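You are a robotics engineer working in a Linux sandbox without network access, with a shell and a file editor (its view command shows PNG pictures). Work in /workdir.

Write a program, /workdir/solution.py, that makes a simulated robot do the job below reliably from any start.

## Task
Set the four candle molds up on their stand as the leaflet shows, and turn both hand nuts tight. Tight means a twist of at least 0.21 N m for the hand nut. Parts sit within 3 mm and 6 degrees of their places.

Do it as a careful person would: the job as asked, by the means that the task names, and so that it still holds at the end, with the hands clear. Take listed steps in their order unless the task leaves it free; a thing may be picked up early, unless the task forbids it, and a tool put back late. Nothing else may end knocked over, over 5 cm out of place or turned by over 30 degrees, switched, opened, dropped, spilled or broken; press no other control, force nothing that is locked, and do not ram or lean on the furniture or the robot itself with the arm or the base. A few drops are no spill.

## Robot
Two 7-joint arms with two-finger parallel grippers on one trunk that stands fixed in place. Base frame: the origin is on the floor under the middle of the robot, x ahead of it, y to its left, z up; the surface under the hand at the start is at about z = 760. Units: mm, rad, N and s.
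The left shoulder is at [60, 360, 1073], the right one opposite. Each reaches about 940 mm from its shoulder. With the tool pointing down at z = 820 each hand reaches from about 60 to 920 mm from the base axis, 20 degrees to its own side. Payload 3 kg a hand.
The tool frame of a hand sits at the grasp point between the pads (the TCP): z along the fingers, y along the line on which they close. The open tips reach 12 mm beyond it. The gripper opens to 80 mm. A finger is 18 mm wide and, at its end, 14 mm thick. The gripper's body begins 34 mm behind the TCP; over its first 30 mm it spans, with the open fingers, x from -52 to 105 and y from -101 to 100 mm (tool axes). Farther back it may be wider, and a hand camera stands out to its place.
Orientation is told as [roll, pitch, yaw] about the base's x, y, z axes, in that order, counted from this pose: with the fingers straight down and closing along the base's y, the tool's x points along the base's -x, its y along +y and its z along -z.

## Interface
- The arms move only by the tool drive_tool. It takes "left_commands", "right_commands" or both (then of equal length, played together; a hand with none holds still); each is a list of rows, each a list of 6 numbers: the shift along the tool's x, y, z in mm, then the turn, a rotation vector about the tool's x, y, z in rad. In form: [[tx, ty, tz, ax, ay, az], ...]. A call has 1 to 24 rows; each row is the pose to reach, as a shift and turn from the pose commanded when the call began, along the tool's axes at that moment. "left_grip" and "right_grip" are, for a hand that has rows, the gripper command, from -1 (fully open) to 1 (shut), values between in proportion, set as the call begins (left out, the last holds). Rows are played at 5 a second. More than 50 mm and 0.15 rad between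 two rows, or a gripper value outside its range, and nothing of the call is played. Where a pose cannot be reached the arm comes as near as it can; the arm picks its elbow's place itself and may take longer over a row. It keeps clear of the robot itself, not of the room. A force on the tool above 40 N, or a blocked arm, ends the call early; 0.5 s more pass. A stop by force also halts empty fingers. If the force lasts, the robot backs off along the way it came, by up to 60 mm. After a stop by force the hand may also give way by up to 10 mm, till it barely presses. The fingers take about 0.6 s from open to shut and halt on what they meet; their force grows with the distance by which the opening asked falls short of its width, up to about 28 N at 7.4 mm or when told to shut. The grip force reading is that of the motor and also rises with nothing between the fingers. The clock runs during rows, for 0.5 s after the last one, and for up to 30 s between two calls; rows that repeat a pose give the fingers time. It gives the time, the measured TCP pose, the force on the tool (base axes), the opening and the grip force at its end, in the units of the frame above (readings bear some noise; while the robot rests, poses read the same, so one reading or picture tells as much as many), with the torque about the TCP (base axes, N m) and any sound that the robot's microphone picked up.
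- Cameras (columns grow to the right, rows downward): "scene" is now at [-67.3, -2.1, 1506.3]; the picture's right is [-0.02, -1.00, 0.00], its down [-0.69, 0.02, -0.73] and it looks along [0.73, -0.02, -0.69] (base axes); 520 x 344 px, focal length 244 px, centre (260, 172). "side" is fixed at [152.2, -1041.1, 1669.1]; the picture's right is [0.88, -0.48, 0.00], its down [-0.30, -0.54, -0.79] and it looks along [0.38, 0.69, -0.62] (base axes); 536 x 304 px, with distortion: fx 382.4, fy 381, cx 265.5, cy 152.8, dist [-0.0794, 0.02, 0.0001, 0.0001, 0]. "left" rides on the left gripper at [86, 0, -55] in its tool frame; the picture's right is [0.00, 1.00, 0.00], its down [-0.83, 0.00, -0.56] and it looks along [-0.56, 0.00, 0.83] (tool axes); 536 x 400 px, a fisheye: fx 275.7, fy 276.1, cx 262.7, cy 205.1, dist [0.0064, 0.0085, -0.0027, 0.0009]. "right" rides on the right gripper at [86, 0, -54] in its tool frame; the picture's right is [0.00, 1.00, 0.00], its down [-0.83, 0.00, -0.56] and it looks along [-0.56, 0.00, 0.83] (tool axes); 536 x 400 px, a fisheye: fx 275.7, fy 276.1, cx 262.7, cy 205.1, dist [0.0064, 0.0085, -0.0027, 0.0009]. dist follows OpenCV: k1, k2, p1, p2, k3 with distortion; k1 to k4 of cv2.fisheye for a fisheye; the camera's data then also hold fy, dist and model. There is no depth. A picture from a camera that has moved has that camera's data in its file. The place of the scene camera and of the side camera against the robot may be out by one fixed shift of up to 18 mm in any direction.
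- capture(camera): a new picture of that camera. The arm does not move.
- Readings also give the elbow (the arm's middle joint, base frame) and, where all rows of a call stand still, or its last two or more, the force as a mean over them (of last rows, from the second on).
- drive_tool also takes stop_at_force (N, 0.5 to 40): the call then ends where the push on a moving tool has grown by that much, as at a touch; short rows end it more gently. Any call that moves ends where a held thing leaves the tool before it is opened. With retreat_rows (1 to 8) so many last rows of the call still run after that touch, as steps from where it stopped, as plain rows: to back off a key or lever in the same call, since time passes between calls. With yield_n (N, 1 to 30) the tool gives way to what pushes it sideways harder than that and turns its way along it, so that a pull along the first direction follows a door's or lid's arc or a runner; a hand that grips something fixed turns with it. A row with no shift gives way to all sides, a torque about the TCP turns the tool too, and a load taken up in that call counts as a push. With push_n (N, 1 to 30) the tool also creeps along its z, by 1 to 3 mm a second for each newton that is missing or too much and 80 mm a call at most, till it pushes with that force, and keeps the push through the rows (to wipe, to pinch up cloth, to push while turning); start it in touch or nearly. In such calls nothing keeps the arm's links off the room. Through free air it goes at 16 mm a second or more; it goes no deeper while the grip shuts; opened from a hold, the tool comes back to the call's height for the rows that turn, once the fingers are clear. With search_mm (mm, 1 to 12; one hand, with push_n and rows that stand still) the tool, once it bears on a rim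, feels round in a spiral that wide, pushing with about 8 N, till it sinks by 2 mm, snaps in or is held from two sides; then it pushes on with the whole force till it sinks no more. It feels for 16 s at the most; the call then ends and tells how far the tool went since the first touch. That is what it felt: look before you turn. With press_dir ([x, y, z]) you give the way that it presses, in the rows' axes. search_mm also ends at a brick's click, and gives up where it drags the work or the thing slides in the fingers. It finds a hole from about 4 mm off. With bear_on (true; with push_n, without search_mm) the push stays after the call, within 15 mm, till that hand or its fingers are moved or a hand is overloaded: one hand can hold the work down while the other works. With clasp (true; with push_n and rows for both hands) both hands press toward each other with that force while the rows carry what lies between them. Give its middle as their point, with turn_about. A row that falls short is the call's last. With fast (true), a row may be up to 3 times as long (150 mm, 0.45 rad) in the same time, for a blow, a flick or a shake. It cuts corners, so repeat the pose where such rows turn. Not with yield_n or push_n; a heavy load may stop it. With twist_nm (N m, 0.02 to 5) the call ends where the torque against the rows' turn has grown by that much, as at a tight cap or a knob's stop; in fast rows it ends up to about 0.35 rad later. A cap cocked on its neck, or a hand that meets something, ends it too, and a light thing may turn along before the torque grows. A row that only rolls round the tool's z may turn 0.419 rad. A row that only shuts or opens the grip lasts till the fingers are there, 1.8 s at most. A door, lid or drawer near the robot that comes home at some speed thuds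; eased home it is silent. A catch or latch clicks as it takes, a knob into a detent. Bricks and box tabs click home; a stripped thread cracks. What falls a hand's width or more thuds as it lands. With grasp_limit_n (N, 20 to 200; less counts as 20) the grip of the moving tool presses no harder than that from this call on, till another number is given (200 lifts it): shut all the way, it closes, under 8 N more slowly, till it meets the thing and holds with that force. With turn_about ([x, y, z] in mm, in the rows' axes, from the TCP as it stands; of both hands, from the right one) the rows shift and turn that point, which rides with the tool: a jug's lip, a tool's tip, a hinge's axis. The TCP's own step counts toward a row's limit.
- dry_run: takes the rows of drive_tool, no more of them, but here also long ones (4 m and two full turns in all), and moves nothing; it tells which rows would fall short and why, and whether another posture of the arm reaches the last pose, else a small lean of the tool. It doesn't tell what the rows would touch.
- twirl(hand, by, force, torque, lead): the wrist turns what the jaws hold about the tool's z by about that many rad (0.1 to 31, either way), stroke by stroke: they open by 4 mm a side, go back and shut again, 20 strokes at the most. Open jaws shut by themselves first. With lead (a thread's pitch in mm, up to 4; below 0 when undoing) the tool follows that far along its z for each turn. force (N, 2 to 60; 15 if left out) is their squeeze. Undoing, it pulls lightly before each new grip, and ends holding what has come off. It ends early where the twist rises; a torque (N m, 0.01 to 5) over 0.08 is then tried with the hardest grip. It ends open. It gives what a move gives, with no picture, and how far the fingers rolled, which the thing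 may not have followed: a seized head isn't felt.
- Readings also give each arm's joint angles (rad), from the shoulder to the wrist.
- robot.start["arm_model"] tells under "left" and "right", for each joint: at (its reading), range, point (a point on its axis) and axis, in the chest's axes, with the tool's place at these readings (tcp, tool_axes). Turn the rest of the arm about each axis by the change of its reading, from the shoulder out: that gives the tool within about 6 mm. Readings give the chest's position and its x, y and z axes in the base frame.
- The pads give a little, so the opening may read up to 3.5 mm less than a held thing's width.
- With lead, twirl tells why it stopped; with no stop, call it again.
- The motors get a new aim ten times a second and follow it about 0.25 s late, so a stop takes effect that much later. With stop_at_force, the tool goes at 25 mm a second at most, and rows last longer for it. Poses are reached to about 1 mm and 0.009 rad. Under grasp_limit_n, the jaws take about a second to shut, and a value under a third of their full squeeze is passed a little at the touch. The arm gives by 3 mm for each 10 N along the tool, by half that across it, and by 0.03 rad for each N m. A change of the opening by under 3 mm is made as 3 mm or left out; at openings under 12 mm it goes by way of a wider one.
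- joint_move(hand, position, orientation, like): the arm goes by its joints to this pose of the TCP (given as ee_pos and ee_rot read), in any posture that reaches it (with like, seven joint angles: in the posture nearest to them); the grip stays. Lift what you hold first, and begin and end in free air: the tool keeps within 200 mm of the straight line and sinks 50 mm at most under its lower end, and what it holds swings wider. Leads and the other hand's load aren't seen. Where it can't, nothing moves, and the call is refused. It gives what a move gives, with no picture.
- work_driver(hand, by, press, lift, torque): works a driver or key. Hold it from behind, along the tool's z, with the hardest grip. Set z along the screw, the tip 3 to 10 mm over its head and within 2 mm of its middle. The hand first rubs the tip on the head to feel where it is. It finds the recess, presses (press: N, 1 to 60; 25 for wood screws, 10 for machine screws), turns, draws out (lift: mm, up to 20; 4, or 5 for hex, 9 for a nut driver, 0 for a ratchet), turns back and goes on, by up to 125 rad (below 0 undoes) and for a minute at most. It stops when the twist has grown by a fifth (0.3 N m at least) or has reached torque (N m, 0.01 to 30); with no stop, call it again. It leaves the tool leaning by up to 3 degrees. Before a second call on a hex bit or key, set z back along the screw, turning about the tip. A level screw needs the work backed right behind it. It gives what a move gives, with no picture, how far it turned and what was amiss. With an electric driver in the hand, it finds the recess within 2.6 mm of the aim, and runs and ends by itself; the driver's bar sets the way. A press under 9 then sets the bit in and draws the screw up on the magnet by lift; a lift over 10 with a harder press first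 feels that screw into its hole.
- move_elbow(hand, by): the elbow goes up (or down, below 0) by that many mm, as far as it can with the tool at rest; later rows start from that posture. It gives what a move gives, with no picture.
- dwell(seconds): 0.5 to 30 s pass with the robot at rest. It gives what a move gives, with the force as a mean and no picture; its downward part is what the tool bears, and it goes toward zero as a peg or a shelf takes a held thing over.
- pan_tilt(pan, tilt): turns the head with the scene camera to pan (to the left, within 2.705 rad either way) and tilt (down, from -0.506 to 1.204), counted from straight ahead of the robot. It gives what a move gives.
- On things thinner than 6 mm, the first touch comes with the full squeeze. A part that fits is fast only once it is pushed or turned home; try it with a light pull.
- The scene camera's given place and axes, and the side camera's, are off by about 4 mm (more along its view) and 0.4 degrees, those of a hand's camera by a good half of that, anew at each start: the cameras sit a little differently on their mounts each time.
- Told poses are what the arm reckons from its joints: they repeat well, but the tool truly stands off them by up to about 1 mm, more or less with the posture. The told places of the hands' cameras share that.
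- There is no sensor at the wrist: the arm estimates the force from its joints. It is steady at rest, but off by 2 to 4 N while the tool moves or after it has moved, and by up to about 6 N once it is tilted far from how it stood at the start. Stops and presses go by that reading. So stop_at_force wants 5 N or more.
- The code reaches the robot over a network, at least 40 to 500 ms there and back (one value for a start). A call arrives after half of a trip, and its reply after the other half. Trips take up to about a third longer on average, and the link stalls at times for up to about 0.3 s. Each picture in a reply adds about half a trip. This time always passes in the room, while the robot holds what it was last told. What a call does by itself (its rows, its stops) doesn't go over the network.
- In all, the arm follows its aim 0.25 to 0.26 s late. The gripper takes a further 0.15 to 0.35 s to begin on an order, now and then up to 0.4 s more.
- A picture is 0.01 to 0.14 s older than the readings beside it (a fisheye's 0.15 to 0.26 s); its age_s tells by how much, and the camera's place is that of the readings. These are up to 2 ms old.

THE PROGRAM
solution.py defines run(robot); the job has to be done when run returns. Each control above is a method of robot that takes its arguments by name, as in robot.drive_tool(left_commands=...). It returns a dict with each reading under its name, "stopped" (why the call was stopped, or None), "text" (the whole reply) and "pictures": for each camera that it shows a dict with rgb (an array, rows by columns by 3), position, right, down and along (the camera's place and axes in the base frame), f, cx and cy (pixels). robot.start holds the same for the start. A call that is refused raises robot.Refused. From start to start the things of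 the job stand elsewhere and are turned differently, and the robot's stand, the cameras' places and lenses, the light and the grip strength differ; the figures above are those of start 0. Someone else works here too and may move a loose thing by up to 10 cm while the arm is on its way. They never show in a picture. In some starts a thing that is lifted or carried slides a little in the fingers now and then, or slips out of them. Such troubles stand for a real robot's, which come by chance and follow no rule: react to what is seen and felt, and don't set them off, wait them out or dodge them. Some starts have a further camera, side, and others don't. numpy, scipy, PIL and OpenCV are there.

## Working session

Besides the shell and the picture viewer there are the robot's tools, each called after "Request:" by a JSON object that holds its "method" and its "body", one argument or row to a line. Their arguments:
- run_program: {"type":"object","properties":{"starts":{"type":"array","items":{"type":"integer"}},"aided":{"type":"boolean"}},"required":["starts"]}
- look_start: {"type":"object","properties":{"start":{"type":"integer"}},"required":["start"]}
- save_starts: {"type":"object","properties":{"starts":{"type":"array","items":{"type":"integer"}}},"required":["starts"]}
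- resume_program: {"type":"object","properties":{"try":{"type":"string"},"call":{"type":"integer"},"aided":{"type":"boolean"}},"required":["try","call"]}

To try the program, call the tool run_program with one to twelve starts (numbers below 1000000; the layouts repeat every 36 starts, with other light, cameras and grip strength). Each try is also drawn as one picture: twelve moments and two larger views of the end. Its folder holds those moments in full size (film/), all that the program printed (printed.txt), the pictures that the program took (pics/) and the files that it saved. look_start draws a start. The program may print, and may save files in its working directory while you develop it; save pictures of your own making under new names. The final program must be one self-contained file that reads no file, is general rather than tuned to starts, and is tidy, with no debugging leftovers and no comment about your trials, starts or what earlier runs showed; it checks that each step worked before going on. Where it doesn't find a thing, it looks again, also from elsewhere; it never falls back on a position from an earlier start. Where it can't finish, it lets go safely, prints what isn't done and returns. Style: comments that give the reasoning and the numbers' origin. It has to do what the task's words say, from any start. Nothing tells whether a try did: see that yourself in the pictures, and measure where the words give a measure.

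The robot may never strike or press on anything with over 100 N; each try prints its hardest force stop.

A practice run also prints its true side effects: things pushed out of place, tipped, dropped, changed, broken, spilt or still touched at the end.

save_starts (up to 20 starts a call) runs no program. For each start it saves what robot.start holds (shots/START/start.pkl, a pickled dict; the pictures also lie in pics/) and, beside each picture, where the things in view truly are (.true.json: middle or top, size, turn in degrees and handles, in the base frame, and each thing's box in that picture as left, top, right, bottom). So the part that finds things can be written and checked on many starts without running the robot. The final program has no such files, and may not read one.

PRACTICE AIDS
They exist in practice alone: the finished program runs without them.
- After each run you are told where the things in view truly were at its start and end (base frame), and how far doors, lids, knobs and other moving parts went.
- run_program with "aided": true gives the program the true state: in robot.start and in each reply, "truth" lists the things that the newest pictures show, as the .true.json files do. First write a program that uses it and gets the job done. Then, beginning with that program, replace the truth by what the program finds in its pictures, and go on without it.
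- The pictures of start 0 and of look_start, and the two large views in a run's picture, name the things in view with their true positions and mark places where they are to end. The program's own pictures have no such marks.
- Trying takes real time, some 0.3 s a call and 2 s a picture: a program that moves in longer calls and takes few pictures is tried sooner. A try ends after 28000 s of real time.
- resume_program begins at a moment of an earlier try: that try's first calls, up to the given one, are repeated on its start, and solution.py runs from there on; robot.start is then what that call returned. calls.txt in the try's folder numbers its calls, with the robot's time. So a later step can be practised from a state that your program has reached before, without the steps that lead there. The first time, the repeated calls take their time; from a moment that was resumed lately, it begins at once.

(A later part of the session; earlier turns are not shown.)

```bash
cd /workdir && cat src/e_plan.py src/f_scene.py
```

```text
# ---------------------------------------------------------------------------
# Choosing grasps
# ---------------------------------------------------------------------------
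WIDTH = {"plug": 30.0, "tube": 2 * TUBE_R, "pin": 2 * KNOB_R, "nut": 2 * NUT_FLAT,
         "bar": 2 * BAR[0]}
OPEN_BY = 12.0                         # the jaws pass a part this much wider than it is
LEANS = np.arange(-67.5, 31, 7.5)      # of the hand against the part's own axis
RISE = {"plug": 40, "pin": 40, "tube": 120, "bar": 40, "nut": 30}   # straight up, till it is free
STANDS_UP = {"plug": 37.5, "nut": 22.5, "tube": 7.5}   # let go so far off upright, it settles

# In the board's frame: the desk, and the room kept clear for the things behind the board,
# the shirt on its left and the leaflet, which leans back by 20 degrees.
DESK_EDGE = -195.0
LEAFLET = Frame((175, 0, 0), turn(0.3 * Y)), box(0, 100, -225, 225, 0, 280)
ROOM = [(Frame(), box(DESK_EDGE, 600, -900, 900, -50, 0)),
        (Frame(), box(235, 600, -900, 900, 0, 70)),
        (Frame(), box(DESK_EDGE, 600, 540, 900, 0, 105)), LEAFLET]


def grasp(kind, yaw, lean):
    """The tool's pose in a part's frame. The pads' middle lies 3.5 mm beyond the TCP."""
    a = np.radians(abs(lean))
    hang = 8.5 * np.cos(a) + 9 * np.sin(a)       # from that middle down to the lowest corner
    height = {"plug": FLANGE_H + 2 + hang, "nut": BOSS_H + 1 + hang, "tube": TUBE_H - 2,
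              "pin": PIN_H - 7, "bar": BAR[2] - 2}[kind]
    R = tool_axes(yaw, lean)
    return Frame(height * Z - 3.5 * R[:, 2], R)


def grasp_yaws(kind):
    return {"bar": (90, -90), "nut": np.arange(0, 360, 45)}.get(kind, np.arange(0, 360, 10))


def hand_skin(gap):
    """Points on the hand in its tool frame, close together on the fingers."""
    return np.vstack([s.skin(7.0 if s.half.max() < 10 else 60.0) for s in hand_solids(gap)])


class Clutter:
    """What the hand must not touch: points on the parts, and the flat things as solids."""

    def __init__(self, things):
        board = next(frame for kind, frame in things if kind == "board")
        self.flats = [(board @ frame, solid) for frame, solid in ROOM]
        points = []
        for kind, frame in things:
            for solid in SOLIDS[kind]:
                if not solid.rounded:
                    self.flats.append((frame, solid))
                if solid.half[0] < 100:
                    points.append(frame.out(solid.skin(7.0 if solid.rounded else 12.0)))
        self.points = np.vstack(points)
        self.tree = cKDTree(self.points)

    def clearance(self, hand, P, R, gap):
        """The mm between all this and the hand, for each of many poses close together."""
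        near = self.points[np.linalg.norm(self.points - P.mean(0), axis=-1) < 190]
        clear = np.full(len(P), 50.0)
        if len(near):
            local = ((near - P[:, None]) @ R).astype(np.float32)
            clear = np.min([s.distance(local).min(1) for s in hand_solids(gap)], 0)
        skin = hand_skin(gap)
        tips = skin[:, 2] > -6
        skin = skin @ R.transpose(0, 2, 1) + P[:, None]
        # The wrist and the forearm behind it, as balls of 65 mm.
        wrist = hand.wrist(P, R[:, :, 2])[:, None]
        balls = wrist + np.array([0, 70, 140])[:, None] * unit(hand.shoulder - wrist)
        clear = np.minimum(clear, self.tree.query(balls)[0].min(1) - 65)
        for frame, solid in self.flats:
            # The tips may come closer to what the parts lie on: its height is well known.
            scale = np.where(tips & (solid.half[0] > 100) & (solid.half[2] < 30), 3, 1)
            clear = np.minimum(clear, (solid.distance(frame.into(skin)) * scale).min(1))
            clear = np.minimum(clear, solid.distance(frame.into(balls)).min(1) - 65)
        return clear


def best_poses(hand, poses, gap, clutter, entry):
    """Of {lean: poses}, the best pose of each lean that has one, as {lean: (cost, pose)}.

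    The hand has to reach the pose from so many mm straight above it.
    """
    leans = np.array([lean for lean in poses for _ in poses[lean]])
    flat = [pose for lean in poses for pose in poses[lean]]
    P, R = np.array([f.p for f in flat]), np.array([f.R for f in flat])
    slack = np.minimum(hand.slack(P, R[:, :, 2]), hand.slack(P + entry * Z, R[:, :, 2]))
    roll = np.abs(hand.roll(P, R))
    camera_low = np.degrees(np.arctan2(-R[:, 2, 0], -R[:, 2, 2]))
    askew = np.degrees(np.arcsin(np.minimum(np.abs(R[:, 2, 1]), 1)))      # of the closing line off the level
    across = hand.sign * (np.array([P, P - 207 * R[:, :, 2]])[..., 1] - hand.fence) - [[0], [65]]
    ok = np.flatnonzero((slack > 0) & (roll < 152) & (askew < 26) & (camera_low < 35)
                        & (camera_low > -69) & (across > 0).all(0))
    if len(ok) == 0:
        return {}
    clear = clutter.clearance(hand, P[ok], R[ok], gap)
    cost = (0.4 * np.maximum(10 - clear, 0) ** 2 + 0.1 * np.maximum(25 - clear, 0)
            + 0.2 * np.maximum(25 - slack[ok], 0) + 0.01 * roll[ok] + 0.5 * askew[ok]
            + 0.003 * camera_low[ok] ** 2 + 0.3 * np.maximum(camera_low[ok], 0))
    for bad in hand.shunned:      # the same spot, and turned by under 25 degrees
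        cost += 30 * ((np.linalg.norm((P[ok] - bad.p)[:, :2], axis=-1) < 30)
                      & ((R[ok] * bad.R).sum((1, 2)) > 1 + 2 * np.cos(np.radians(25))))
    best = {}
    for i in np.argsort(cost):
        if clear[i] > 2:
            best.setdefault(leans[ok[i]], (cost[i], flat[ok[i]]))
    return best


def leans_for(kind, to_seat):
    """The wrist twirls a nut about the tool's axis, so that has to lie close to the stud's."""
    return (-7.5, -6.0, -4.5, -3.0, 0.0, 3.0, 4.5, 6.0, 7.5) if kind == "nut" and to_seat else LEANS


def ways_to_take(hand, kind, frame, clutter, leans):
    """A tipped part lies low, so the hand may have to hold it nearer to its fingertips."""
    ways = {}
    for lift in (0, 3, 6, 8) if frame.tilt > 10 else (0,):
        poses = {lean: [(frame @ grasp(kind, yaw, lean)).moved(lift * Z)
                        for yaw in grasp_yaws(kind)] for lean in leans}
        found = best_poses(hand, poses, WIDTH[kind] + OPEN_BY, clutter, RISE[kind])
        for lean, (cost, pose) in found.items():
            if lean not in ways or cost + 2 * lift < ways[lean][0]:
                ways[lean] = (cost + 2 * lift, pose)
    return ways


def ways_to_put(hand, kind, frame, clutter, leans):
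    """A nut, being round on its stud, may go down at any turn."""
    yaws = grasp_yaws("plug" if kind == "nut" else kind)
    poses = {lean: [frame @ grasp(kind, yaw, lean) for yaw in yaws] for lean in leans}
    return best_poses(hand, poses, WIDTH[kind] + OPEN_BY, clutter, RISE[kind])


# ---------------------------------------------------------------------------
# What lies where
# ---------------------------------------------------------------------------
# The leaflet's steps in their order, with each part's places along the stand.
STEPS = {"plug": RING_Y, "pin": RING_Y, "tube": RING_Y, "bar": (0.0,), "nut": STUD_Y}
# Heights of a part's foot on the stand: where it first meets its place, and where it is home.
# A plug stands in its ring, a pin sinks 21 mm into the plug, a tube rests on the plug's flange
# and the bar on the tubes; a nut slides 7 mm onto its stud and is screwed down onto the bar.
MOUTH = {"plug": RING_TOP, "pin": 44.5, "tube": 44.5, "bar": STUD_TOP, "nut": STUD_TOP}
SEAT = {"plug": 19.5, "pin": 23.5, "tube": 33.5, "bar": 113.5, "nut": 131.0}
NUT_DOWN = SEAT["bar"] + BAR[2]
RACK_TOP = SEAT["pin"] + PIN_H
SPIN = {"nut": 10, "bar": 2}     # degrees that a fit may turn what is not round


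class Part:
    """A loose part. A pin in the block knows its hole; moves counts its being set aside."""

    def __init__(self, kind, frame, hole=None):
        self.kind, self.frame, self.hole, self.moves = kind, frame, hole, 0

    @property
    def middle(self):
        return self.frame.out(HEIGHT[self.kind] / 2 * Z)


def leaning_pin(views, foot, others):
    """A pin in a hole about 22 mm deep. It leans by 2.5 degrees, any way."""
    leans = [0 * X] + [np.radians(2.5) * rot_z(a) @ X for a in range(0, 360, 60)]
    fits = [fit(views, "pin", foot.moved(spin=lean), freedom((0.3, 0.3, 0.3), (2, 2, 0)), others,
                pivot=11) for lean in leans]
    return max(fits, key=lambda f: f.merit)


class Scene:
    def __init__(self):
        self.stand = self.board = self.block = None
        self.loose = []
        self.placed = {}      # (kind, place): the part's frame on the stand

    def things(self, *but):
        """All that is known, as (kind, frame), less the given parts, places or fixtures."""
        things = {"board": ("board", self.board), "block": ("block", self.block),
                  "stand": ("stand", self.stand)}
        things.update({key: (key[0], self.stand @ frame) for key, frame in self.placed.items()})
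        things.update({part: (part.kind, part.frame) for part in self.loose})
        return [thing for key, thing in things.items() if key not in but and thing[1] is not None]

    def open_places(self, kind):
        return [y for y in STEPS[kind] if (kind, y) not in self.placed]

    def step(self):
        """The kind of part whose turn it is, or None when all are on the stand."""
        return next((kind for kind in STEPS if self.open_places(kind)), None)

    def missing(self, kind):
        return len(self.open_places(kind)) - sum(part.kind == kind for part in self.loose)

    def seat(self, kind, y):
        """Pins and tubes go by their plug, which has 0.6 mm of play in its ring."""
        on_plug = kind in ("pin", "tube")
        xy = self.placed["plug", y].p[:2] if on_plug else (0, y)
        return self.stand @ Frame((*xy, SEAT[kind]))

    def find_stand(self, views):
        starts = spots(views, "stand", DESK_Z + BOARD[2], 2)
        starts += [self.stand] if self.stand is not None else []
        fits = [best_pose(views, "stand", [start],
                          [(kind, start @ frame) for (kind, _), frame in self.placed.items()])
                for start in starts]
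        best = max(fits, key=lambda f: f.merit, default=None)
        if best is not None and best.score > 0.55:
            self.stand = best.frame
            return True
        return False

    def find_board(self, views):
        starts = [start.moved(-BOARD[2] * Z) for start in spots(views, "board", self.stand.p[2], 1)]
        found = best_pose(views, "board", starts, self.things("board"))
        if found is None or found.score < 0.4:
            raise Trouble("the board was not found")
        self.board = found.frame
        block = self.board @ Frame(BLOCK_AT)
        self.block = best_pose(nearest_views(views, block.p), "block", [block], []).frame

    def unclaimed(self):
        """The cells of the search that are on the desk near the board and hold no known part."""
        cells = self.board.into(GRID + self.stand.p[2] * Z)
        free = (SOLIDS["board"][0].distance(cells) < 150) & (cells[..., 0] > DESK_EDGE)
        free &= LEAFLET[1].distance(LEAFLET[0].into(cells)) > 0
        for kind, frame in self.things():
            if kind not in ("board", "stand", "pin"):
                level = GRID + frame.out(HEIGHT[kind] / 2 * Z)[2] * Z
                free &= SOLIDS[kind][0].distance(frame.into(level)) > 6
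        return free

    def has_room(self, kind, frame, mm):
        """A real part rests on something and reaches into nothing, give or take so many mm."""
        skin = frame.out(np.vstack([solid.skin(5.0) for solid in SOLIDS[kind]]))
        gaps = [(solid.distance(other.into(skin)).min(), other_kind == "stand" and solid.rounded)
                for other_kind, other in self.things() for solid in SOLIDS[other_kind]]
        gaps.append((skin[:, 2].min() - self.board.p[2], False))
        known = [Part(*thing).middle for thing in self.things() if thing[0] == kind]
        return (min(gaps)[0] < mm and all(gap > -mm or hollow for gap, hollow in gaps)
                and all(np.linalg.norm(other - Part(kind, frame).middle) > 12 for other in known))

    def claim(self, kind, frame):
        if self.has_room(kind, frame, 4):
            self.loose.append(Part(kind, frame))

    def search(self, views, kind):
        """Lists the parts of a kind that are plain to see, and gives back the doubtful ones."""
        if kind == "pin":
            for hole in map(Frame, BLOCK_HOLES):
                foot = self.block @ hole
                found = leaning_pin(nearest_views(views, foot.p + 80 * Z), foot, self.things())
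                if found.score > 0.6 and self.missing(kind) > 0:
                    self.loose.append(Part(kind, found.frame, hole))
        if self.missing(kind) == 0:
            return []
        candidates = [(sign, spot, nearest_views(views, spot.p + SIGNS[sign][0] * Z, 4))
                      for sign in SIGNS if sign.endswith(kind) for spot in
                      spots(views, sign, self.stand.p[2], self.missing(kind) + 4, self.unclaimed())]
        fits = {}
        for tipped in (False, True):
            for i, (sign, spot, near) in enumerate(candidates):
                if self.missing(kind) > 0 and not (i in fits and fits[i].score > 0.85):
                    found = best_pose(near, kind, resting_poses(sign, spot, tipped), self.things())
                    if found and (i not in fits or found.merit > fits[i].merit):
                        fits[i] = found
                    if i in fits and fits[i].score > (0.75 if tipped else 0.85):
                        if fits[i].frame.tilt < 1:
                            self.claim(kind, fits[i].frame)
        doubtful = [f for f in fits.values() if f.score > 0.35 and self.has_room(kind, f.frame, 6)]
        return sorted(doubtful, key=lambda f: -f.score)

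    def follow(self, part, views):
        """Measures a loose part anew as the hand nears it."""
        others, spin = self.things(part), SPIN.get(part.kind, 0)
        if part.hole is not None:
            self.block = fit(views, "block", self.block, freedom((2, 2, 0.5), (0, 0, 1)),
                             self.things("block")).frame
            found = leaning_pin(views, self.block @ part.hole, self.things(part))
        elif part.frame.tilt < 1:
            found = fit(views, part.kind, part.frame, freedom((5, 5, 0.7), (0, 0, spin)), others,
                        (9, 6, 4, 2.5, 2))
        else:
            free = freedom((1.5, 1.5, 1.5), (3, 3, spin), part.frame.R)
            found = fit(views, part.kind, part.frame, free, others)
        now = fit(views[-1:], part.kind, found.frame, freedom((0.5, 0.5, 0.5)), others, (3, 2))
        if now.refutes(0.5) or np.linalg.norm(found.frame.p - part.frame.p) > 10:
            raise Trouble(f"a {part.kind} is not where it was seen")
        part.frame = found.frame

    def follow_stand(self, views, in_hand):
        """Measures the stand anew: it is loose, and a push of 3 N shifts it."""
        found = fit(views, "stand", self.stand, freedom((4, 4, 0.3), (0, 0, 1.5)),
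                    self.things("stand") + in_hand, (9, 6, 4, 2.5, 2))
        if found.refutes(0.45):
            raise Trouble("the stand is not where it was seen")
        self.stand = found.frame

    def see_placed(self, views, kind, y, in_hand=()):
        """Tells whether a part is at its place on the stand, and keeps its pose if so."""
        seat, others = self.seat(kind, y), self.things((kind, y)) + list(in_hand)
        if kind == "pin":
            found = leaning_pin(views, seat, others)
        elif kind == "nut":       # at any turn, and anywhere down its thread
            found = max((fit(views, kind, seat.moved(-down * Z, spin * Z),
                             freedom((0.3, 0.3, 2), (0, 0, 12)), others, (6, 4, 2.5, 2))
                         for down in (1, 6) for spin in np.radians((0, 15, 30))),
                        key=lambda f: f.merit)
            seat = seat.moved(np.clip(found.frame.p[2] - seat.p[2], -8, 0) * Z)
        else:
            found = fit(views, kind, seat, freedom((0.7, 0.7, 0.7), (0, 0, SPIN.get(kind, 0))),
                        others, (6, 4, 2.5, 2))
        there = found.score > 0.55 and np.linalg.norm(found.frame.p - seat.p) < 3
        if there:
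            self.placed[kind, y] = self.stand.inv() @ found.frame
        return there
```

```bash
cd /workdir && cat src/g_job.py
```

```text
# ---------------------------------------------------------------------------
# The job
# ---------------------------------------------------------------------------
# Where each hand looks from, as (shift from the stand, yaw, lean). The right one covers the
# stand, the pins and the nuts, the left one the plugs and tubes. Both see the stand from
# several sides, which tells how their cameras sit.
SURVEY = {
    "right": [((-40, 0, 200), 0, 0), ((-30, -30, 190), 90, -10), ((-10, 60, 190), 180, -25),
              ((-20, -200, 200), 180, -20), ((-110, -330, 200), 180, -10),
              ((0, -250, 200), 60, 0)],
    "left": [((-30, 300, 200), -180, -25), ((-120, 220, 200), -180, -15),
             ((-40, 160, 200), -110, -10), ((-70, 180, 200), -20, 0)],
}
HELD_GAP = {"plug": (22, 33), "pin": (9, 15), "tube": (32, 39), "bar": (44, 51), "nut": (27, 35)}
# Where to try when a part meets the rim of its place: steps along and across the camera's view,
# and their size in mm, which is about the play that the place leaves.
NUDGES = np.array([(0, 0), (0, 0), (1, 0), (-1, 0), (0, 1), (0, -1), (2, 0), (-2, 0)])
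PLAY = {"plug": 1.5, "pin": 3.5, "tube": 1.5, "bar": 1.2, "nut": 1.2}
PITCH = 1.25       # mm, of the M8 studs
TIGHT = 0.35       # N m; well over the 0.21 asked for, since the wrist only estimates it
PARK_CLEAR = 165.0  # from a parked hand to the other one's fence: half a hand, and a wrist
MAX_TROUBLES = 10


class Move:
    """A planned carry: to a place on the stand, or with place None to a free spot."""

    def __init__(self, cost, hand, part, frame, take, put, place=None):
        self.cost, self.hand, self.part, self.put, self.place = cost, hand, part, put, place
        self.frame, self.grip = frame, frame.inv() @ take


class Job:
    def __init__(self, robot):
        self.robot, self.scene = robot, Scene()
        self.right, self.left = Hand(robot, "right"), Hand(robot, "left")
        self.right.fence, self.left.fence = 185, -265
        self.hand = self.left     # the one at work; the other is parked
        self.load = None          # the part that it holds, in the tool's frame
        self.taken_from = None
        self.calibrated = False
        # A nut that is tightened alone levers the bar's far end up. So one is only run down,
        # then both are tightened, and the first of them is tried once more.
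        self.nut_turns = [(STUD_Y[0], False), (STUD_Y[1], True), (STUD_Y[0], True),
                          (STUD_Y[1], True)]

    # -- Getting about ------------------------------------------------------
    def lowest(self, R):
        """How far below the TCP the hand and its load reach when it is turned so."""
        points = [hand_skin(self.hand.gap)]
        if self.load:
            points += [self.load.frame.out(solid.skin(8.0)) for solid in SOLIDS[self.load.kind]]
        return -(np.vstack(points) @ R[2]).min()

    def aloft(self, pose, *turned):
        """The pose, at the height at which everything passes 20 mm over the tallest things."""
        floor = DESK_Z + BOARD[2] if self.scene.stand is None else self.scene.stand.p[2]
        z = floor + RACK_TOP + 20 + max(self.lowest(f.R) for f in (pose,) + turned)
        return self.hand.within(pose.moved(max(0.0, z - pose.p[2]) * Z), 3)

    def fly(self, goal):
        """Goes up, across and down to the goal; near either end it keeps to the vertical."""
        start, rise = self.hand.aim, RISE[self.load.kind] if self.load else 40
        ends = []
        for end, other in ((start, goal), (goal, start)):
            top = self.aloft(end, other)
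            drawn_in = np.linalg.norm((top.p - end.p)[:2]) > 1 and top.p[2] > end.p[2] + rise
            ends.append([end.moved(rise * Z)] * int(drawn_in) + [top] * int(top.p[2] > end.p[2] + 1))
        self.hand.move(*ends[0], *ends[1][::-1], goal)

    def park(self):
        """Takes the hand high up to its side. Kept ahead, the left elbow stays off the wall."""
        if self.hand is self.left:
            self.fly(Frame((660, self.right.fence + PARK_CLEAR, 1200), tool_axes(-90)))
        else:
            self.fly(Frame((560, self.left.fence - PARK_CLEAR, 1200), tool_axes(90)))

    def use(self, hand):
        if hand is not self.hand:
            self.park()
            self.hand = hand

    def look_from(self, point, yaw, lean):
        self.fly(self.hand.within(Frame(point, tool_axes(yaw, lean)), 15))
        return self.hand.look()

    # -- Looking ------------------------------------------------------------
    def find_stand(self):
        """Looks over the middle of the desk first, then to either side."""
        views = []
        for y in (-170, -30, -310) if self.hand is self.right else (-30, -130, 100):
            views.append(self.look_from((680, y, 1040), 0, -10))
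            if self.scene.find_stand(views):
                return views
        raise Trouble("the stand was not found")

    def survey(self):
        """Finds the stand, the board and every part that is not yet in its place."""
        scene = self.scene
        scene.loose = []
        self.use(self.right)
        self.hand.grip(80)
        views = self.find_stand()
        centre = scene.stand.p if scene.board is None else scene.board.out((60, 0, BOARD[2]))
        for hand in (self.right, self.left):
            self.use(hand)
            hand.grip(80)
            own = [self.look_from(centre + shift, *turned) for shift, *turned in SURVEY[hand.side]]
            own = views + own if hand is self.right else own
            if not self.calibrated:
                self.calibrate(own)
            views = own if hand is self.right else views + own
        self.calibrated = True
        if scene.board is None:
            scene.find_board(views)
            self.right.fence = scene.board.p[1] + BOARD[1] + 10
        step = scene.step()
        for y in scene.open_places(step) if step else ():
            near = nearest_views(views, scene.seat(step, y).out(HEIGHT[step] / 2 * Z))
            scene.see_placed(near, step, y)
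        # Tall things first, as they hide the low ones.
        doubts = {kind: scene.search(views, kind) for kind in ("pin", "tube", "bar", "plug", "nut")}
        for kind, doubtful in doubts.items():
            for found in doubtful:
                if scene.missing(kind) > 0:
                    self.inspect(Part(kind, found.frame))

    def calibrate(self, views):
        """The camera sits up to 3 mm off its told place. The right hand's view sets the stand."""
        first = self.hand is self.right
        free = freedom((6, 6, 4), (0, 0, 2)) if first else freedom((0.7, 0.7, 0.7), (0, 0, 0.1))
        found = fit(views, "stand", self.scene.stand, free, windows=(8, 6, 4, 2.5, 2, 2),
                    mount=Frame())
        if found.score < 0.5:
            raise Trouble("the stand is not where it was seen")
        self.hand.mount = found.mount
        for view in views:
            view.eye = view.told @ found.mount
        if first:
            self.scene.stand = found.frame

    def inspect(self, part):
        """Looks at a tipped or doubtful part from three sides, and lists it if it is real."""
        scene, point = self.scene, part.middle + 100 * Z
        self.use(max((self.right, self.left), key=lambda hand: hand.slack(point, -Z)))
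        hand, clutter, views = self.hand, Clutter(scene.things()), []
        hand.grip(80)
        for roll, lean in ((-90, 0), (0, 0), (130, -15)):
            yaw = -hand.sign * roll - hand.roll(point, DOWN)
            pose = hand.within(Frame(point, tool_axes(yaw, lean)), 10)
            while clutter.clearance(hand, pose.p[None], pose.R[None], 80)[0] < 20:
                pose = hand.within(pose.moved(15 * Z), 10)
            self.fly(pose)
            views.append(hand.look())
        spot = Frame((*part.middle[:2], scene.stand.p[2]), rot_z(part.frame.yaw))
        starts = [part.frame]
        if part.kind in ("plug", "nut"):
            starts += resting_poses(part.kind, spot, False) + resting_poses(part.kind, spot, True)
        found = best_pose(views, part.kind, starts, scene.things())
        if found.score > 0.62:
            scene.claim(part.kind, found.frame)

    def see_load(self, view):
        """Measures the part in the fingers, where it may have slid."""
        kind, held = self.load.kind, self.load.frame
        self.check_grip()
        if kind == "pin":      # the camera sees its sideways lean; the other is known from the pick
            leans = [Frame(held.p * [1, 0, 1] + tip * Y, turn(swing_to(
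                held.R[:, 2], unit(held.R[:, 2] * [115, 0, 115] + (knob - tip) * Y))) @ held.R)
                for knob in (-0.5, 0, 0.5) for tip in np.arange(-8, 8.1, 0.4)]
            self.load.frame = max(leans, key=lambda f: rod_contrast(view, view.tool @ f))
            return
        # The grip flattens a rubber plug to the jaws' opening.
        flat = np.diag([1, min(1, view.gap / 29.7) if kind == "plug" else 1, 1])
        start = view.tool @ Frame(R=flat) @ held
        # Between the pads a part can only slide, mostly downward, and turn about the closing line.
        spin = 1.0 if kind == "bar" else 0.1
        firm = freedom((0.4, 0.4, 0.4), (0.1, 0.15, spin), view.tool.R)
        slid = freedom((1.5, 0.3, 1.5), (0.1, 2.0, spin), view.tool.R)
        fits = [fit([view], kind, start.moved(-down * Z), free, pivot=held.into(3.5 * Z)[2])
                for down, free in [(0, firm)] + [(down, slid) for down in (0, 3, 6, 10)]]
        fits[0].merit += 0.07 * fits[0].count      # in doubt it has not slid
        found = max(fits, key=lambda f: f.merit)
        if found.score > 0.55:
            turned = found.frame.R @ np.linalg.inv(start.R)
            self.load.frame = view.tool.inv() @ Frame(found.frame.p, turned @ view.tool.R @ held.R)

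    def check_grip(self):
        low, high = HELD_GAP[self.load.kind]
        if not low < self.hand.gap < high:
            raise Trouble(f"the {self.load.kind} is not in the fingers (opening {self.hand.gap})")

    # -- Choosing the next move -----------------------------------------------
    def takes(self, hand, part, leans, without=()):
        """Yields (lean, cost, the part's frame, the tool's pose). A tube has two like ends."""
        clutter, frames = Clutter(self.scene.things(part, *without)), [part.frame]
        if part.kind == "tube" and part.frame.tilt > 45:
            frames.append(part.frame @ Frame(TUBE_H * Z, turn(np.pi * X)))
        for frame in frames:
            for lean, (cost, pose) in ways_to_take(hand, part.kind, frame, clutter, leans).items():
                yield lean, cost + 2 * (hand is not self.hand), frame, pose

    def puts(self, hands, kind, seats, leans, but=None):
        """All ways onto {place: seat}, as (cost, hand, place, lean, pose), the cheapest first."""
        clutter = Clutter(self.scene.things(but))
        ways = [(cost + 3 * abs(lean) * (kind == "nut"), hand, place, lean, pose)
                for hand in hands for place, seat in seats.items() for lean, (cost, pose) in
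                ways_to_put(hand, kind, seat, clutter, leans).items()]
        return sorted(ways, key=lambda way: way[0])

    def moves_to_stand(self, kind):
        """Costs count from the cheapest way to put a part there, as that cannot be avoided."""
        scene, leans = self.scene, leans_for(kind, True)
        seats = {y: scene.seat(kind, y) for y in scene.open_places(kind)}
        puts = self.puts((self.right, self.left), kind, seats, leans)
        return [Move(cost + put_cost - puts[0][0], hand, part, frame, take, put, y)
                for hand in (self.right, self.left) if any(way[1] is hand for way in puts)
                for part in scene.loose if part.kind == kind
                for lean, cost, frame, take in self.takes(hand, part, leans)
                for put_cost, put_hand, y, put_lean, put in puts
                if put_hand is hand and put_lean == lean]

    def free_spots(self, clutter, near, shun=np.zeros((0, 3))):
        """A few places on the board with room round them, best where both hands reach."""
        cells = np.mgrid[-120:61:15, -320:321:15].reshape(2, -1).T
        points = self.scene.board.out(np.c_[cells, np.full(len(cells), BOARD[2])])
        taken = np.vstack([clutter.points, shun])
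        low = cKDTree(taken[:, :2]).query(points[:, :2])[0]
        tall = cKDTree(taken[taken[:, 2] > points[0, 2] + 35, :2]).query(points[:, :2])[0]
        reach = np.minimum(*(hand.slack(points + 30 * Z, -Z) for hand in (self.right, self.left)))
        worth = (np.minimum(low, 50) + np.minimum(tall, 110) + 0.5 * np.minimum(reach, 20)
                 - 0.05 * np.linalg.norm(points - near, axis=1))
        worth[low < 30] = -np.inf
        found = []
        while len(found) < 3 and np.isfinite(worth.max()):
            found.append(Frame(points[np.argmax(worth)]))
            worth[np.linalg.norm(points - found[-1].p, axis=1) < 60] = -np.inf
        return found

    def moves_aside(self, part, *shun):
        """Moves that stand a part up at a free spot; a low one may be let go leaning."""
        if part.kind not in STANDS_UP or part.moves > 2:
            return []
        spots = dict(enumerate(self.free_spots(Clutter(self.scene.things()), part.middle, *shun)))
        moves = []
        for hand in (self.right, self.left):
            takes = list(self.takes(hand, part, LEANS))
            puts = self.puts([hand], part.kind, spots, LEANS, part) if takes else []
            moves += [Move(cost + put_cost + 0.5 * abs(lean - put_lean) + 15 * part.moves,
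                           hand, part, frame, take, put)
                      for lean, cost, frame, take in takes for put_cost, _, _, put_lean, put in puts
                      if abs(lean - put_lean) <= STANDS_UP[part.kind]]
        return moves

    def moves_to_make_room(self, parts):
        """Moves that take a tube away from where a hand would be to pick one of these parts."""
        scene = self.scene
        tubes = [other for other in scene.loose if other.kind == "tube" and other not in parts]
        wishes = [(cost, hand, pose) for hand in (self.right, self.left) for part in parts
                  for _, cost, _, pose in self.takes(hand, part, LEANS, tubes)]
        if not wishes or not tubes:
            return []
        _, hand, pose = min(wishes, key=lambda wish: wish[0])
        wrist = hand.wrist(pose.p, pose.R[:, 2])
        arm = wrist + np.arange(0, 200, 20)[:, None] * unit(hand.shoulder - wrist)
        shun = np.vstack([pose.out(hand_skin(50)), arm - 65 * Z])
        shun = shun[shun[:, 2] < scene.stand.p[2] + TUBE_H + 25]
        near = cKDTree(shun[:, :2])
        return [move for tube in tubes if near.query(tube.middle[:2])[0] < TUBE_R + 30
                for move in self.moves_aside(tube, shun)]

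    def next_move(self, kind):
        """The cheapest carry to the stand, or else one that makes such a carry possible."""
        def cheapest(moves):
            return min(moves, key=lambda move: move.cost, default=None)

        direct = cheapest(self.moves_to_stand(kind))
        if direct and direct.cost < 30:
            return direct
        parts = [part for part in self.scene.loose if part.kind == kind]
        moves = [move for part in parts for move in self.moves_aside(part)]
        if not moves or cheapest(moves).cost > 35:
            moves += self.moves_to_make_room(parts)
        aside = cheapest(moves)
        if direct and (not aside or direct.cost < aside.cost + 25):
            return direct
        if not aside:
            raise Trouble(f"no {kind} was found that a hand can take to the stand")
        return aside

    # -- Handling -------------------------------------------------------------
    def take(self, move):
        """Picks the part up, measuring it three times on the way down."""
        hand, scene, part, views = self.hand, self.scene, move.part, []

        def measure():
            views.append(hand.look())
            scene.follow(part, views)
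            return part.frame @ move.grip

        part.frame = move.frame
        self.fly(self.aloft(part.frame @ move.grip))
        hand.grip(WIDTH[part.kind] + OPEN_BY)
        self.fly(measure().moved(35 * Z))
        pose = measure()
        if hand.feel(pose.moved(25 * Z), pose, force=10):
            raise Trouble(f"the fingers met something on the way to a {part.kind}")
        if np.linalg.norm(measure().p - pose.p) > 3:
            raise Trouble(f"a {part.kind} has shifted between the fingers")
        hand.grip(0)
        # The pads draw the part into their middle plane.
        held = hand.pose.inv() @ part.frame
        axis = held.R[:, 2]
        held = Frame(held.p * [1, 0, 1], turn(swing_to(axis, unit(axis * [1, 0, 1]))) @ held.R)
        self.load = Part(part.kind, held, part.hole)
        self.load.moves, self.taken_from = part.moves, part.frame
        scene.loose.remove(part)
        self.check_grip()
        hand.move(pose.moved(30 * Z), step=15)

    def holding(self, seat, pose, height):
        """The tool's pose, near the given one, that holds the load upright over a seat."""
        R = pose.R @ self.load.frame.R
        R = turn(swing_to(R[:, 2], Z)) @ R
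        if self.load.kind == "bar":
            R = rot_z(wrap(seat.yaw - Frame(R=R).yaw, 180)) @ R
        return Frame(seat.p + height * Z, R) @ self.load.frame.inv()

    def insert(self, y, pose):
        """Sets the load into its place. Where it meets a rim, it looks again and tries beside."""
        hand, scene, kind = self.hand, self.scene, self.load.kind
        depth = MOUTH[kind] - SEAT[kind]

        def at(height, nudge=(0, 0)):
            across = rot_z(pose.yaw) @ (*nudge, 0)
            return self.holding(scene.seat(kind, y).moved(across), pose, height)

        def measure():
            view = hand.look()
            self.see_load(view)
            in_hand = [(kind, view.tool @ self.load.frame)]
            if kind != "bar" or len(seen) == 0:
                scene.follow_stand([view], in_hand)
            if kind in ("pin", "tube"):
                scene.see_placed([view], "plug", y, in_hand)
            seen.append(view)

        def height():
            self.check_grip()
            return (hand.pose @ self.load.frame).p[2] - scene.seat(kind, y).p[2]

        seen = []
        self.fly(self.aloft(hand.aim if kind == "bar" else at(0)))
        measure()
        self.fly(at(RACK_TOP + 8 - SEAT[kind]) if kind in ("tube", "bar") else at(depth + 8))
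        if kind == "tube" and hand.feel(at(depth + 8), force=8):
            raise Trouble("the tube met something on its way over the pin")
        for nudge in NUDGES * PLAY[kind]:
            measure()
            start = height()
            hand.feel(at(start - 3, nudge), at(-4, nudge), force=6)
            for force in (12, 18):      # past the rim, but wedged
                if 0.8 < height() < depth - 0.5:
                    hand.feel(hand.aim.moved(-12 * Z), force=force)
            if height() < 0.4 * depth:
                break
            hand.move(hand.aim.moved((start - height()) * Z), step=15)
        else:
            raise Trouble(f"the {kind} does not go into its place")

    def let_go(self):
        self.hand.grip(WIDTH[self.load.kind] + 8)
        self.load = None
        self.hand.move(self.hand.aim.moved(40 * Z), step=20)

    def lower(self, pose):
        """Lowers the load till it touches down under this pose, and lets it go."""
        low = min((pose @ self.load.frame).out(solid.skin(4.0))[:, 2].min()
                  for solid in SOLIDS[self.load.kind])
        pose = pose.moved((self.scene.stand.p[2] - low) * Z)
        self.fly(pose.moved(22 * Z))
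        self.check_grip()
        self.hand.feel(pose.moved(-5 * Z), force=5)
        self.let_go()

    def set_aside(self, pose):
        """Stands the load on the board, and finds it again when it is free."""
        scene, load = self.scene, self.load
        self.lower(pose)
        spot = Frame((*Part(load.kind, pose @ load.frame).middle[:2], scene.stand.p[2]))
        starts = [start.moved((dx, dy, 0)) for start in resting_poses(load.kind, spot, False)
                  for dx, dy in ((0, 0), (6, 0), (-6, 0), (0, 6), (0, -6))]
        found = best_pose([self.hand.look()], load.kind, starts, scene.things())
        if found.score < 0.7:
            raise Trouble(f"the {load.kind} does not stand where it was set down")
        scene.loose.append(Part(load.kind, Frame((*found.frame.p[:2], spot.p[2]), found.frame.R)))
        scene.loose[-1].moves = load.moves + 1

    def ways_down(self, seats):
        """The ways onto these seats for the load, leaning in the fingers as it does now."""
        axis = self.load.frame.R[:, 2]
        lean = np.degrees(np.arctan2(-axis[0], -axis[2]))
        return self.puts([self.hand], self.load.kind, seats, [lean])

    def carry(self, move):
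        scene, kind, y = self.scene, move.part.kind, move.place
        self.use(move.hand)
        self.take(move)
        if y is None:
            return self.set_aside(move.put)
        try:
            self.insert(y, move.put)
        except Trouble as trouble:      # with the part still in hand, the stand may have moved
            self.check_grip()
            print("Trying again:", trouble)
            self.find_stand()
            ways = self.ways_down({y: scene.seat(kind, y) for y in scene.open_places(kind)})
            if not ways:
                raise
            _, _, y, _, pose = ways[0]
            self.insert(y, pose)
        self.let_go()
        self.see_in_place(kind, y)

    def see_in_place(self, kind, y):
        view = self.hand.look()
        self.scene.placed.pop((kind, y), None)
        self.scene.follow_stand([view], [(kind, self.scene.seat(kind, y))])
        if not self.scene.see_placed([view], kind, y):
            raise Trouble(f"the {kind} is not seen in its place")

    def twirl(self, by):
        """Turns the nut between the fingers; tells whether its twist rose to tight."""
        hand = self.hand
        while by > 1:
            reply = self.robot.twirl(hand=hand.side, by=float(min(by, 31)), force=20, torque=TIGHT,
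                                     lead=PITCH)
            hand.read(reply)
            hand.aim = hand.pose
            if hand.stopped:
                return "torque" in hand.stopped
            by -= max(reply["fingers rolled"], 1)
        return False

    def turn_nut(self, y, tight):
        """Turns a nut tight, or only runs it down to about a millimetre over the bar."""
        scene = self.scene

        def seat():
            return scene.stand @ Frame((0, y, scene.placed["nut", y].p[2]))

        ways = self.puts((self.right, self.left), "nut", {y: seat()}, leans_for("nut", True),
                         ("nut", y))
        if not ways:
            raise Trouble("no hand reaches a nut on its stud")
        _, hand, _, _, pose = ways[0]
        grip, done = seat().inv() @ pose, False
        self.use(hand)
        for _ in range(4):
            self.fly((seat() @ grip).moved(RISE["nut"] * Z))
            hand.grip(WIDTH["nut"] + OPEN_BY)
            self.see_in_place("nut", y)
            over = scene.placed["nut", y].p[2] - NUT_DOWN
            if over < 2 and (done or not tight):
                return
            if hand.feel((seat() @ grip).moved(20 * Z), seat() @ grip, force=10):
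                raise Trouble("the fingers met something on the way to a nut")
            done = self.twirl((over + (3 if tight else -1)) / PITCH * 2 * np.pi)
            hand.move(hand.aim.moved(RISE["nut"] * Z), step=15)
        raise Trouble("a nut does not come down tight")

    def free_hand(self):
        """Gets the hand up and empty. A bar goes back on its rests, the rest to a free spot."""
        hand = self.hand
        try:
            self.fly(self.aloft(hand.aim))
        except Trouble:      # the way straight up is barred: rise toward the shoulder
            hand.move(self.aloft(hand.aim.moved(80 * unit(hand.shoulder - hand.aim.p))))
        if self.load and hand.gap > 5:
            seats = [self.taken_from] if self.load.kind == "bar" else self.free_spots(
                Clutter(self.scene.things()), hand.aim.p)
            ways = self.ways_down(dict(enumerate(seats)))
            self.lower(ways[0][-1] if ways else hand.within(self.holding(seats[0], hand.aim, 0), 5))
        self.load = None

    def work(self):
        troubles, lost = 0, True
        while troubles < MAX_TROUBLES:
            try:
                if lost:
                    self.free_hand()
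                    self.survey()
                    lost = False
                if self.scene.step():
                    self.carry(self.next_move(self.scene.step()))
                elif self.nut_turns:
                    self.turn_nut(*self.nut_turns[0])
                    self.nut_turns.pop(0)
                else:
                    break
            except (Trouble, self.robot.Refused) as trouble:
                print("Looking again:", trouble)
                troubles, lost = troubles + 1, True
        try:
            self.free_hand()
            self.park()
        except (Trouble, self.robot.Refused) as trouble:
            print("The hand is not parked:", trouble)
        undone = [f"{len(self.scene.open_places(kind))} {kind}(s) not in place" for kind in STEPS
                  if self.scene.open_places(kind)] + ["the nuts not tight"] * bool(self.nut_turns)
        print("Not done: " + ", ".join(undone) if undone else "Done.")


def run(robot):
    Job(robot).work()
```

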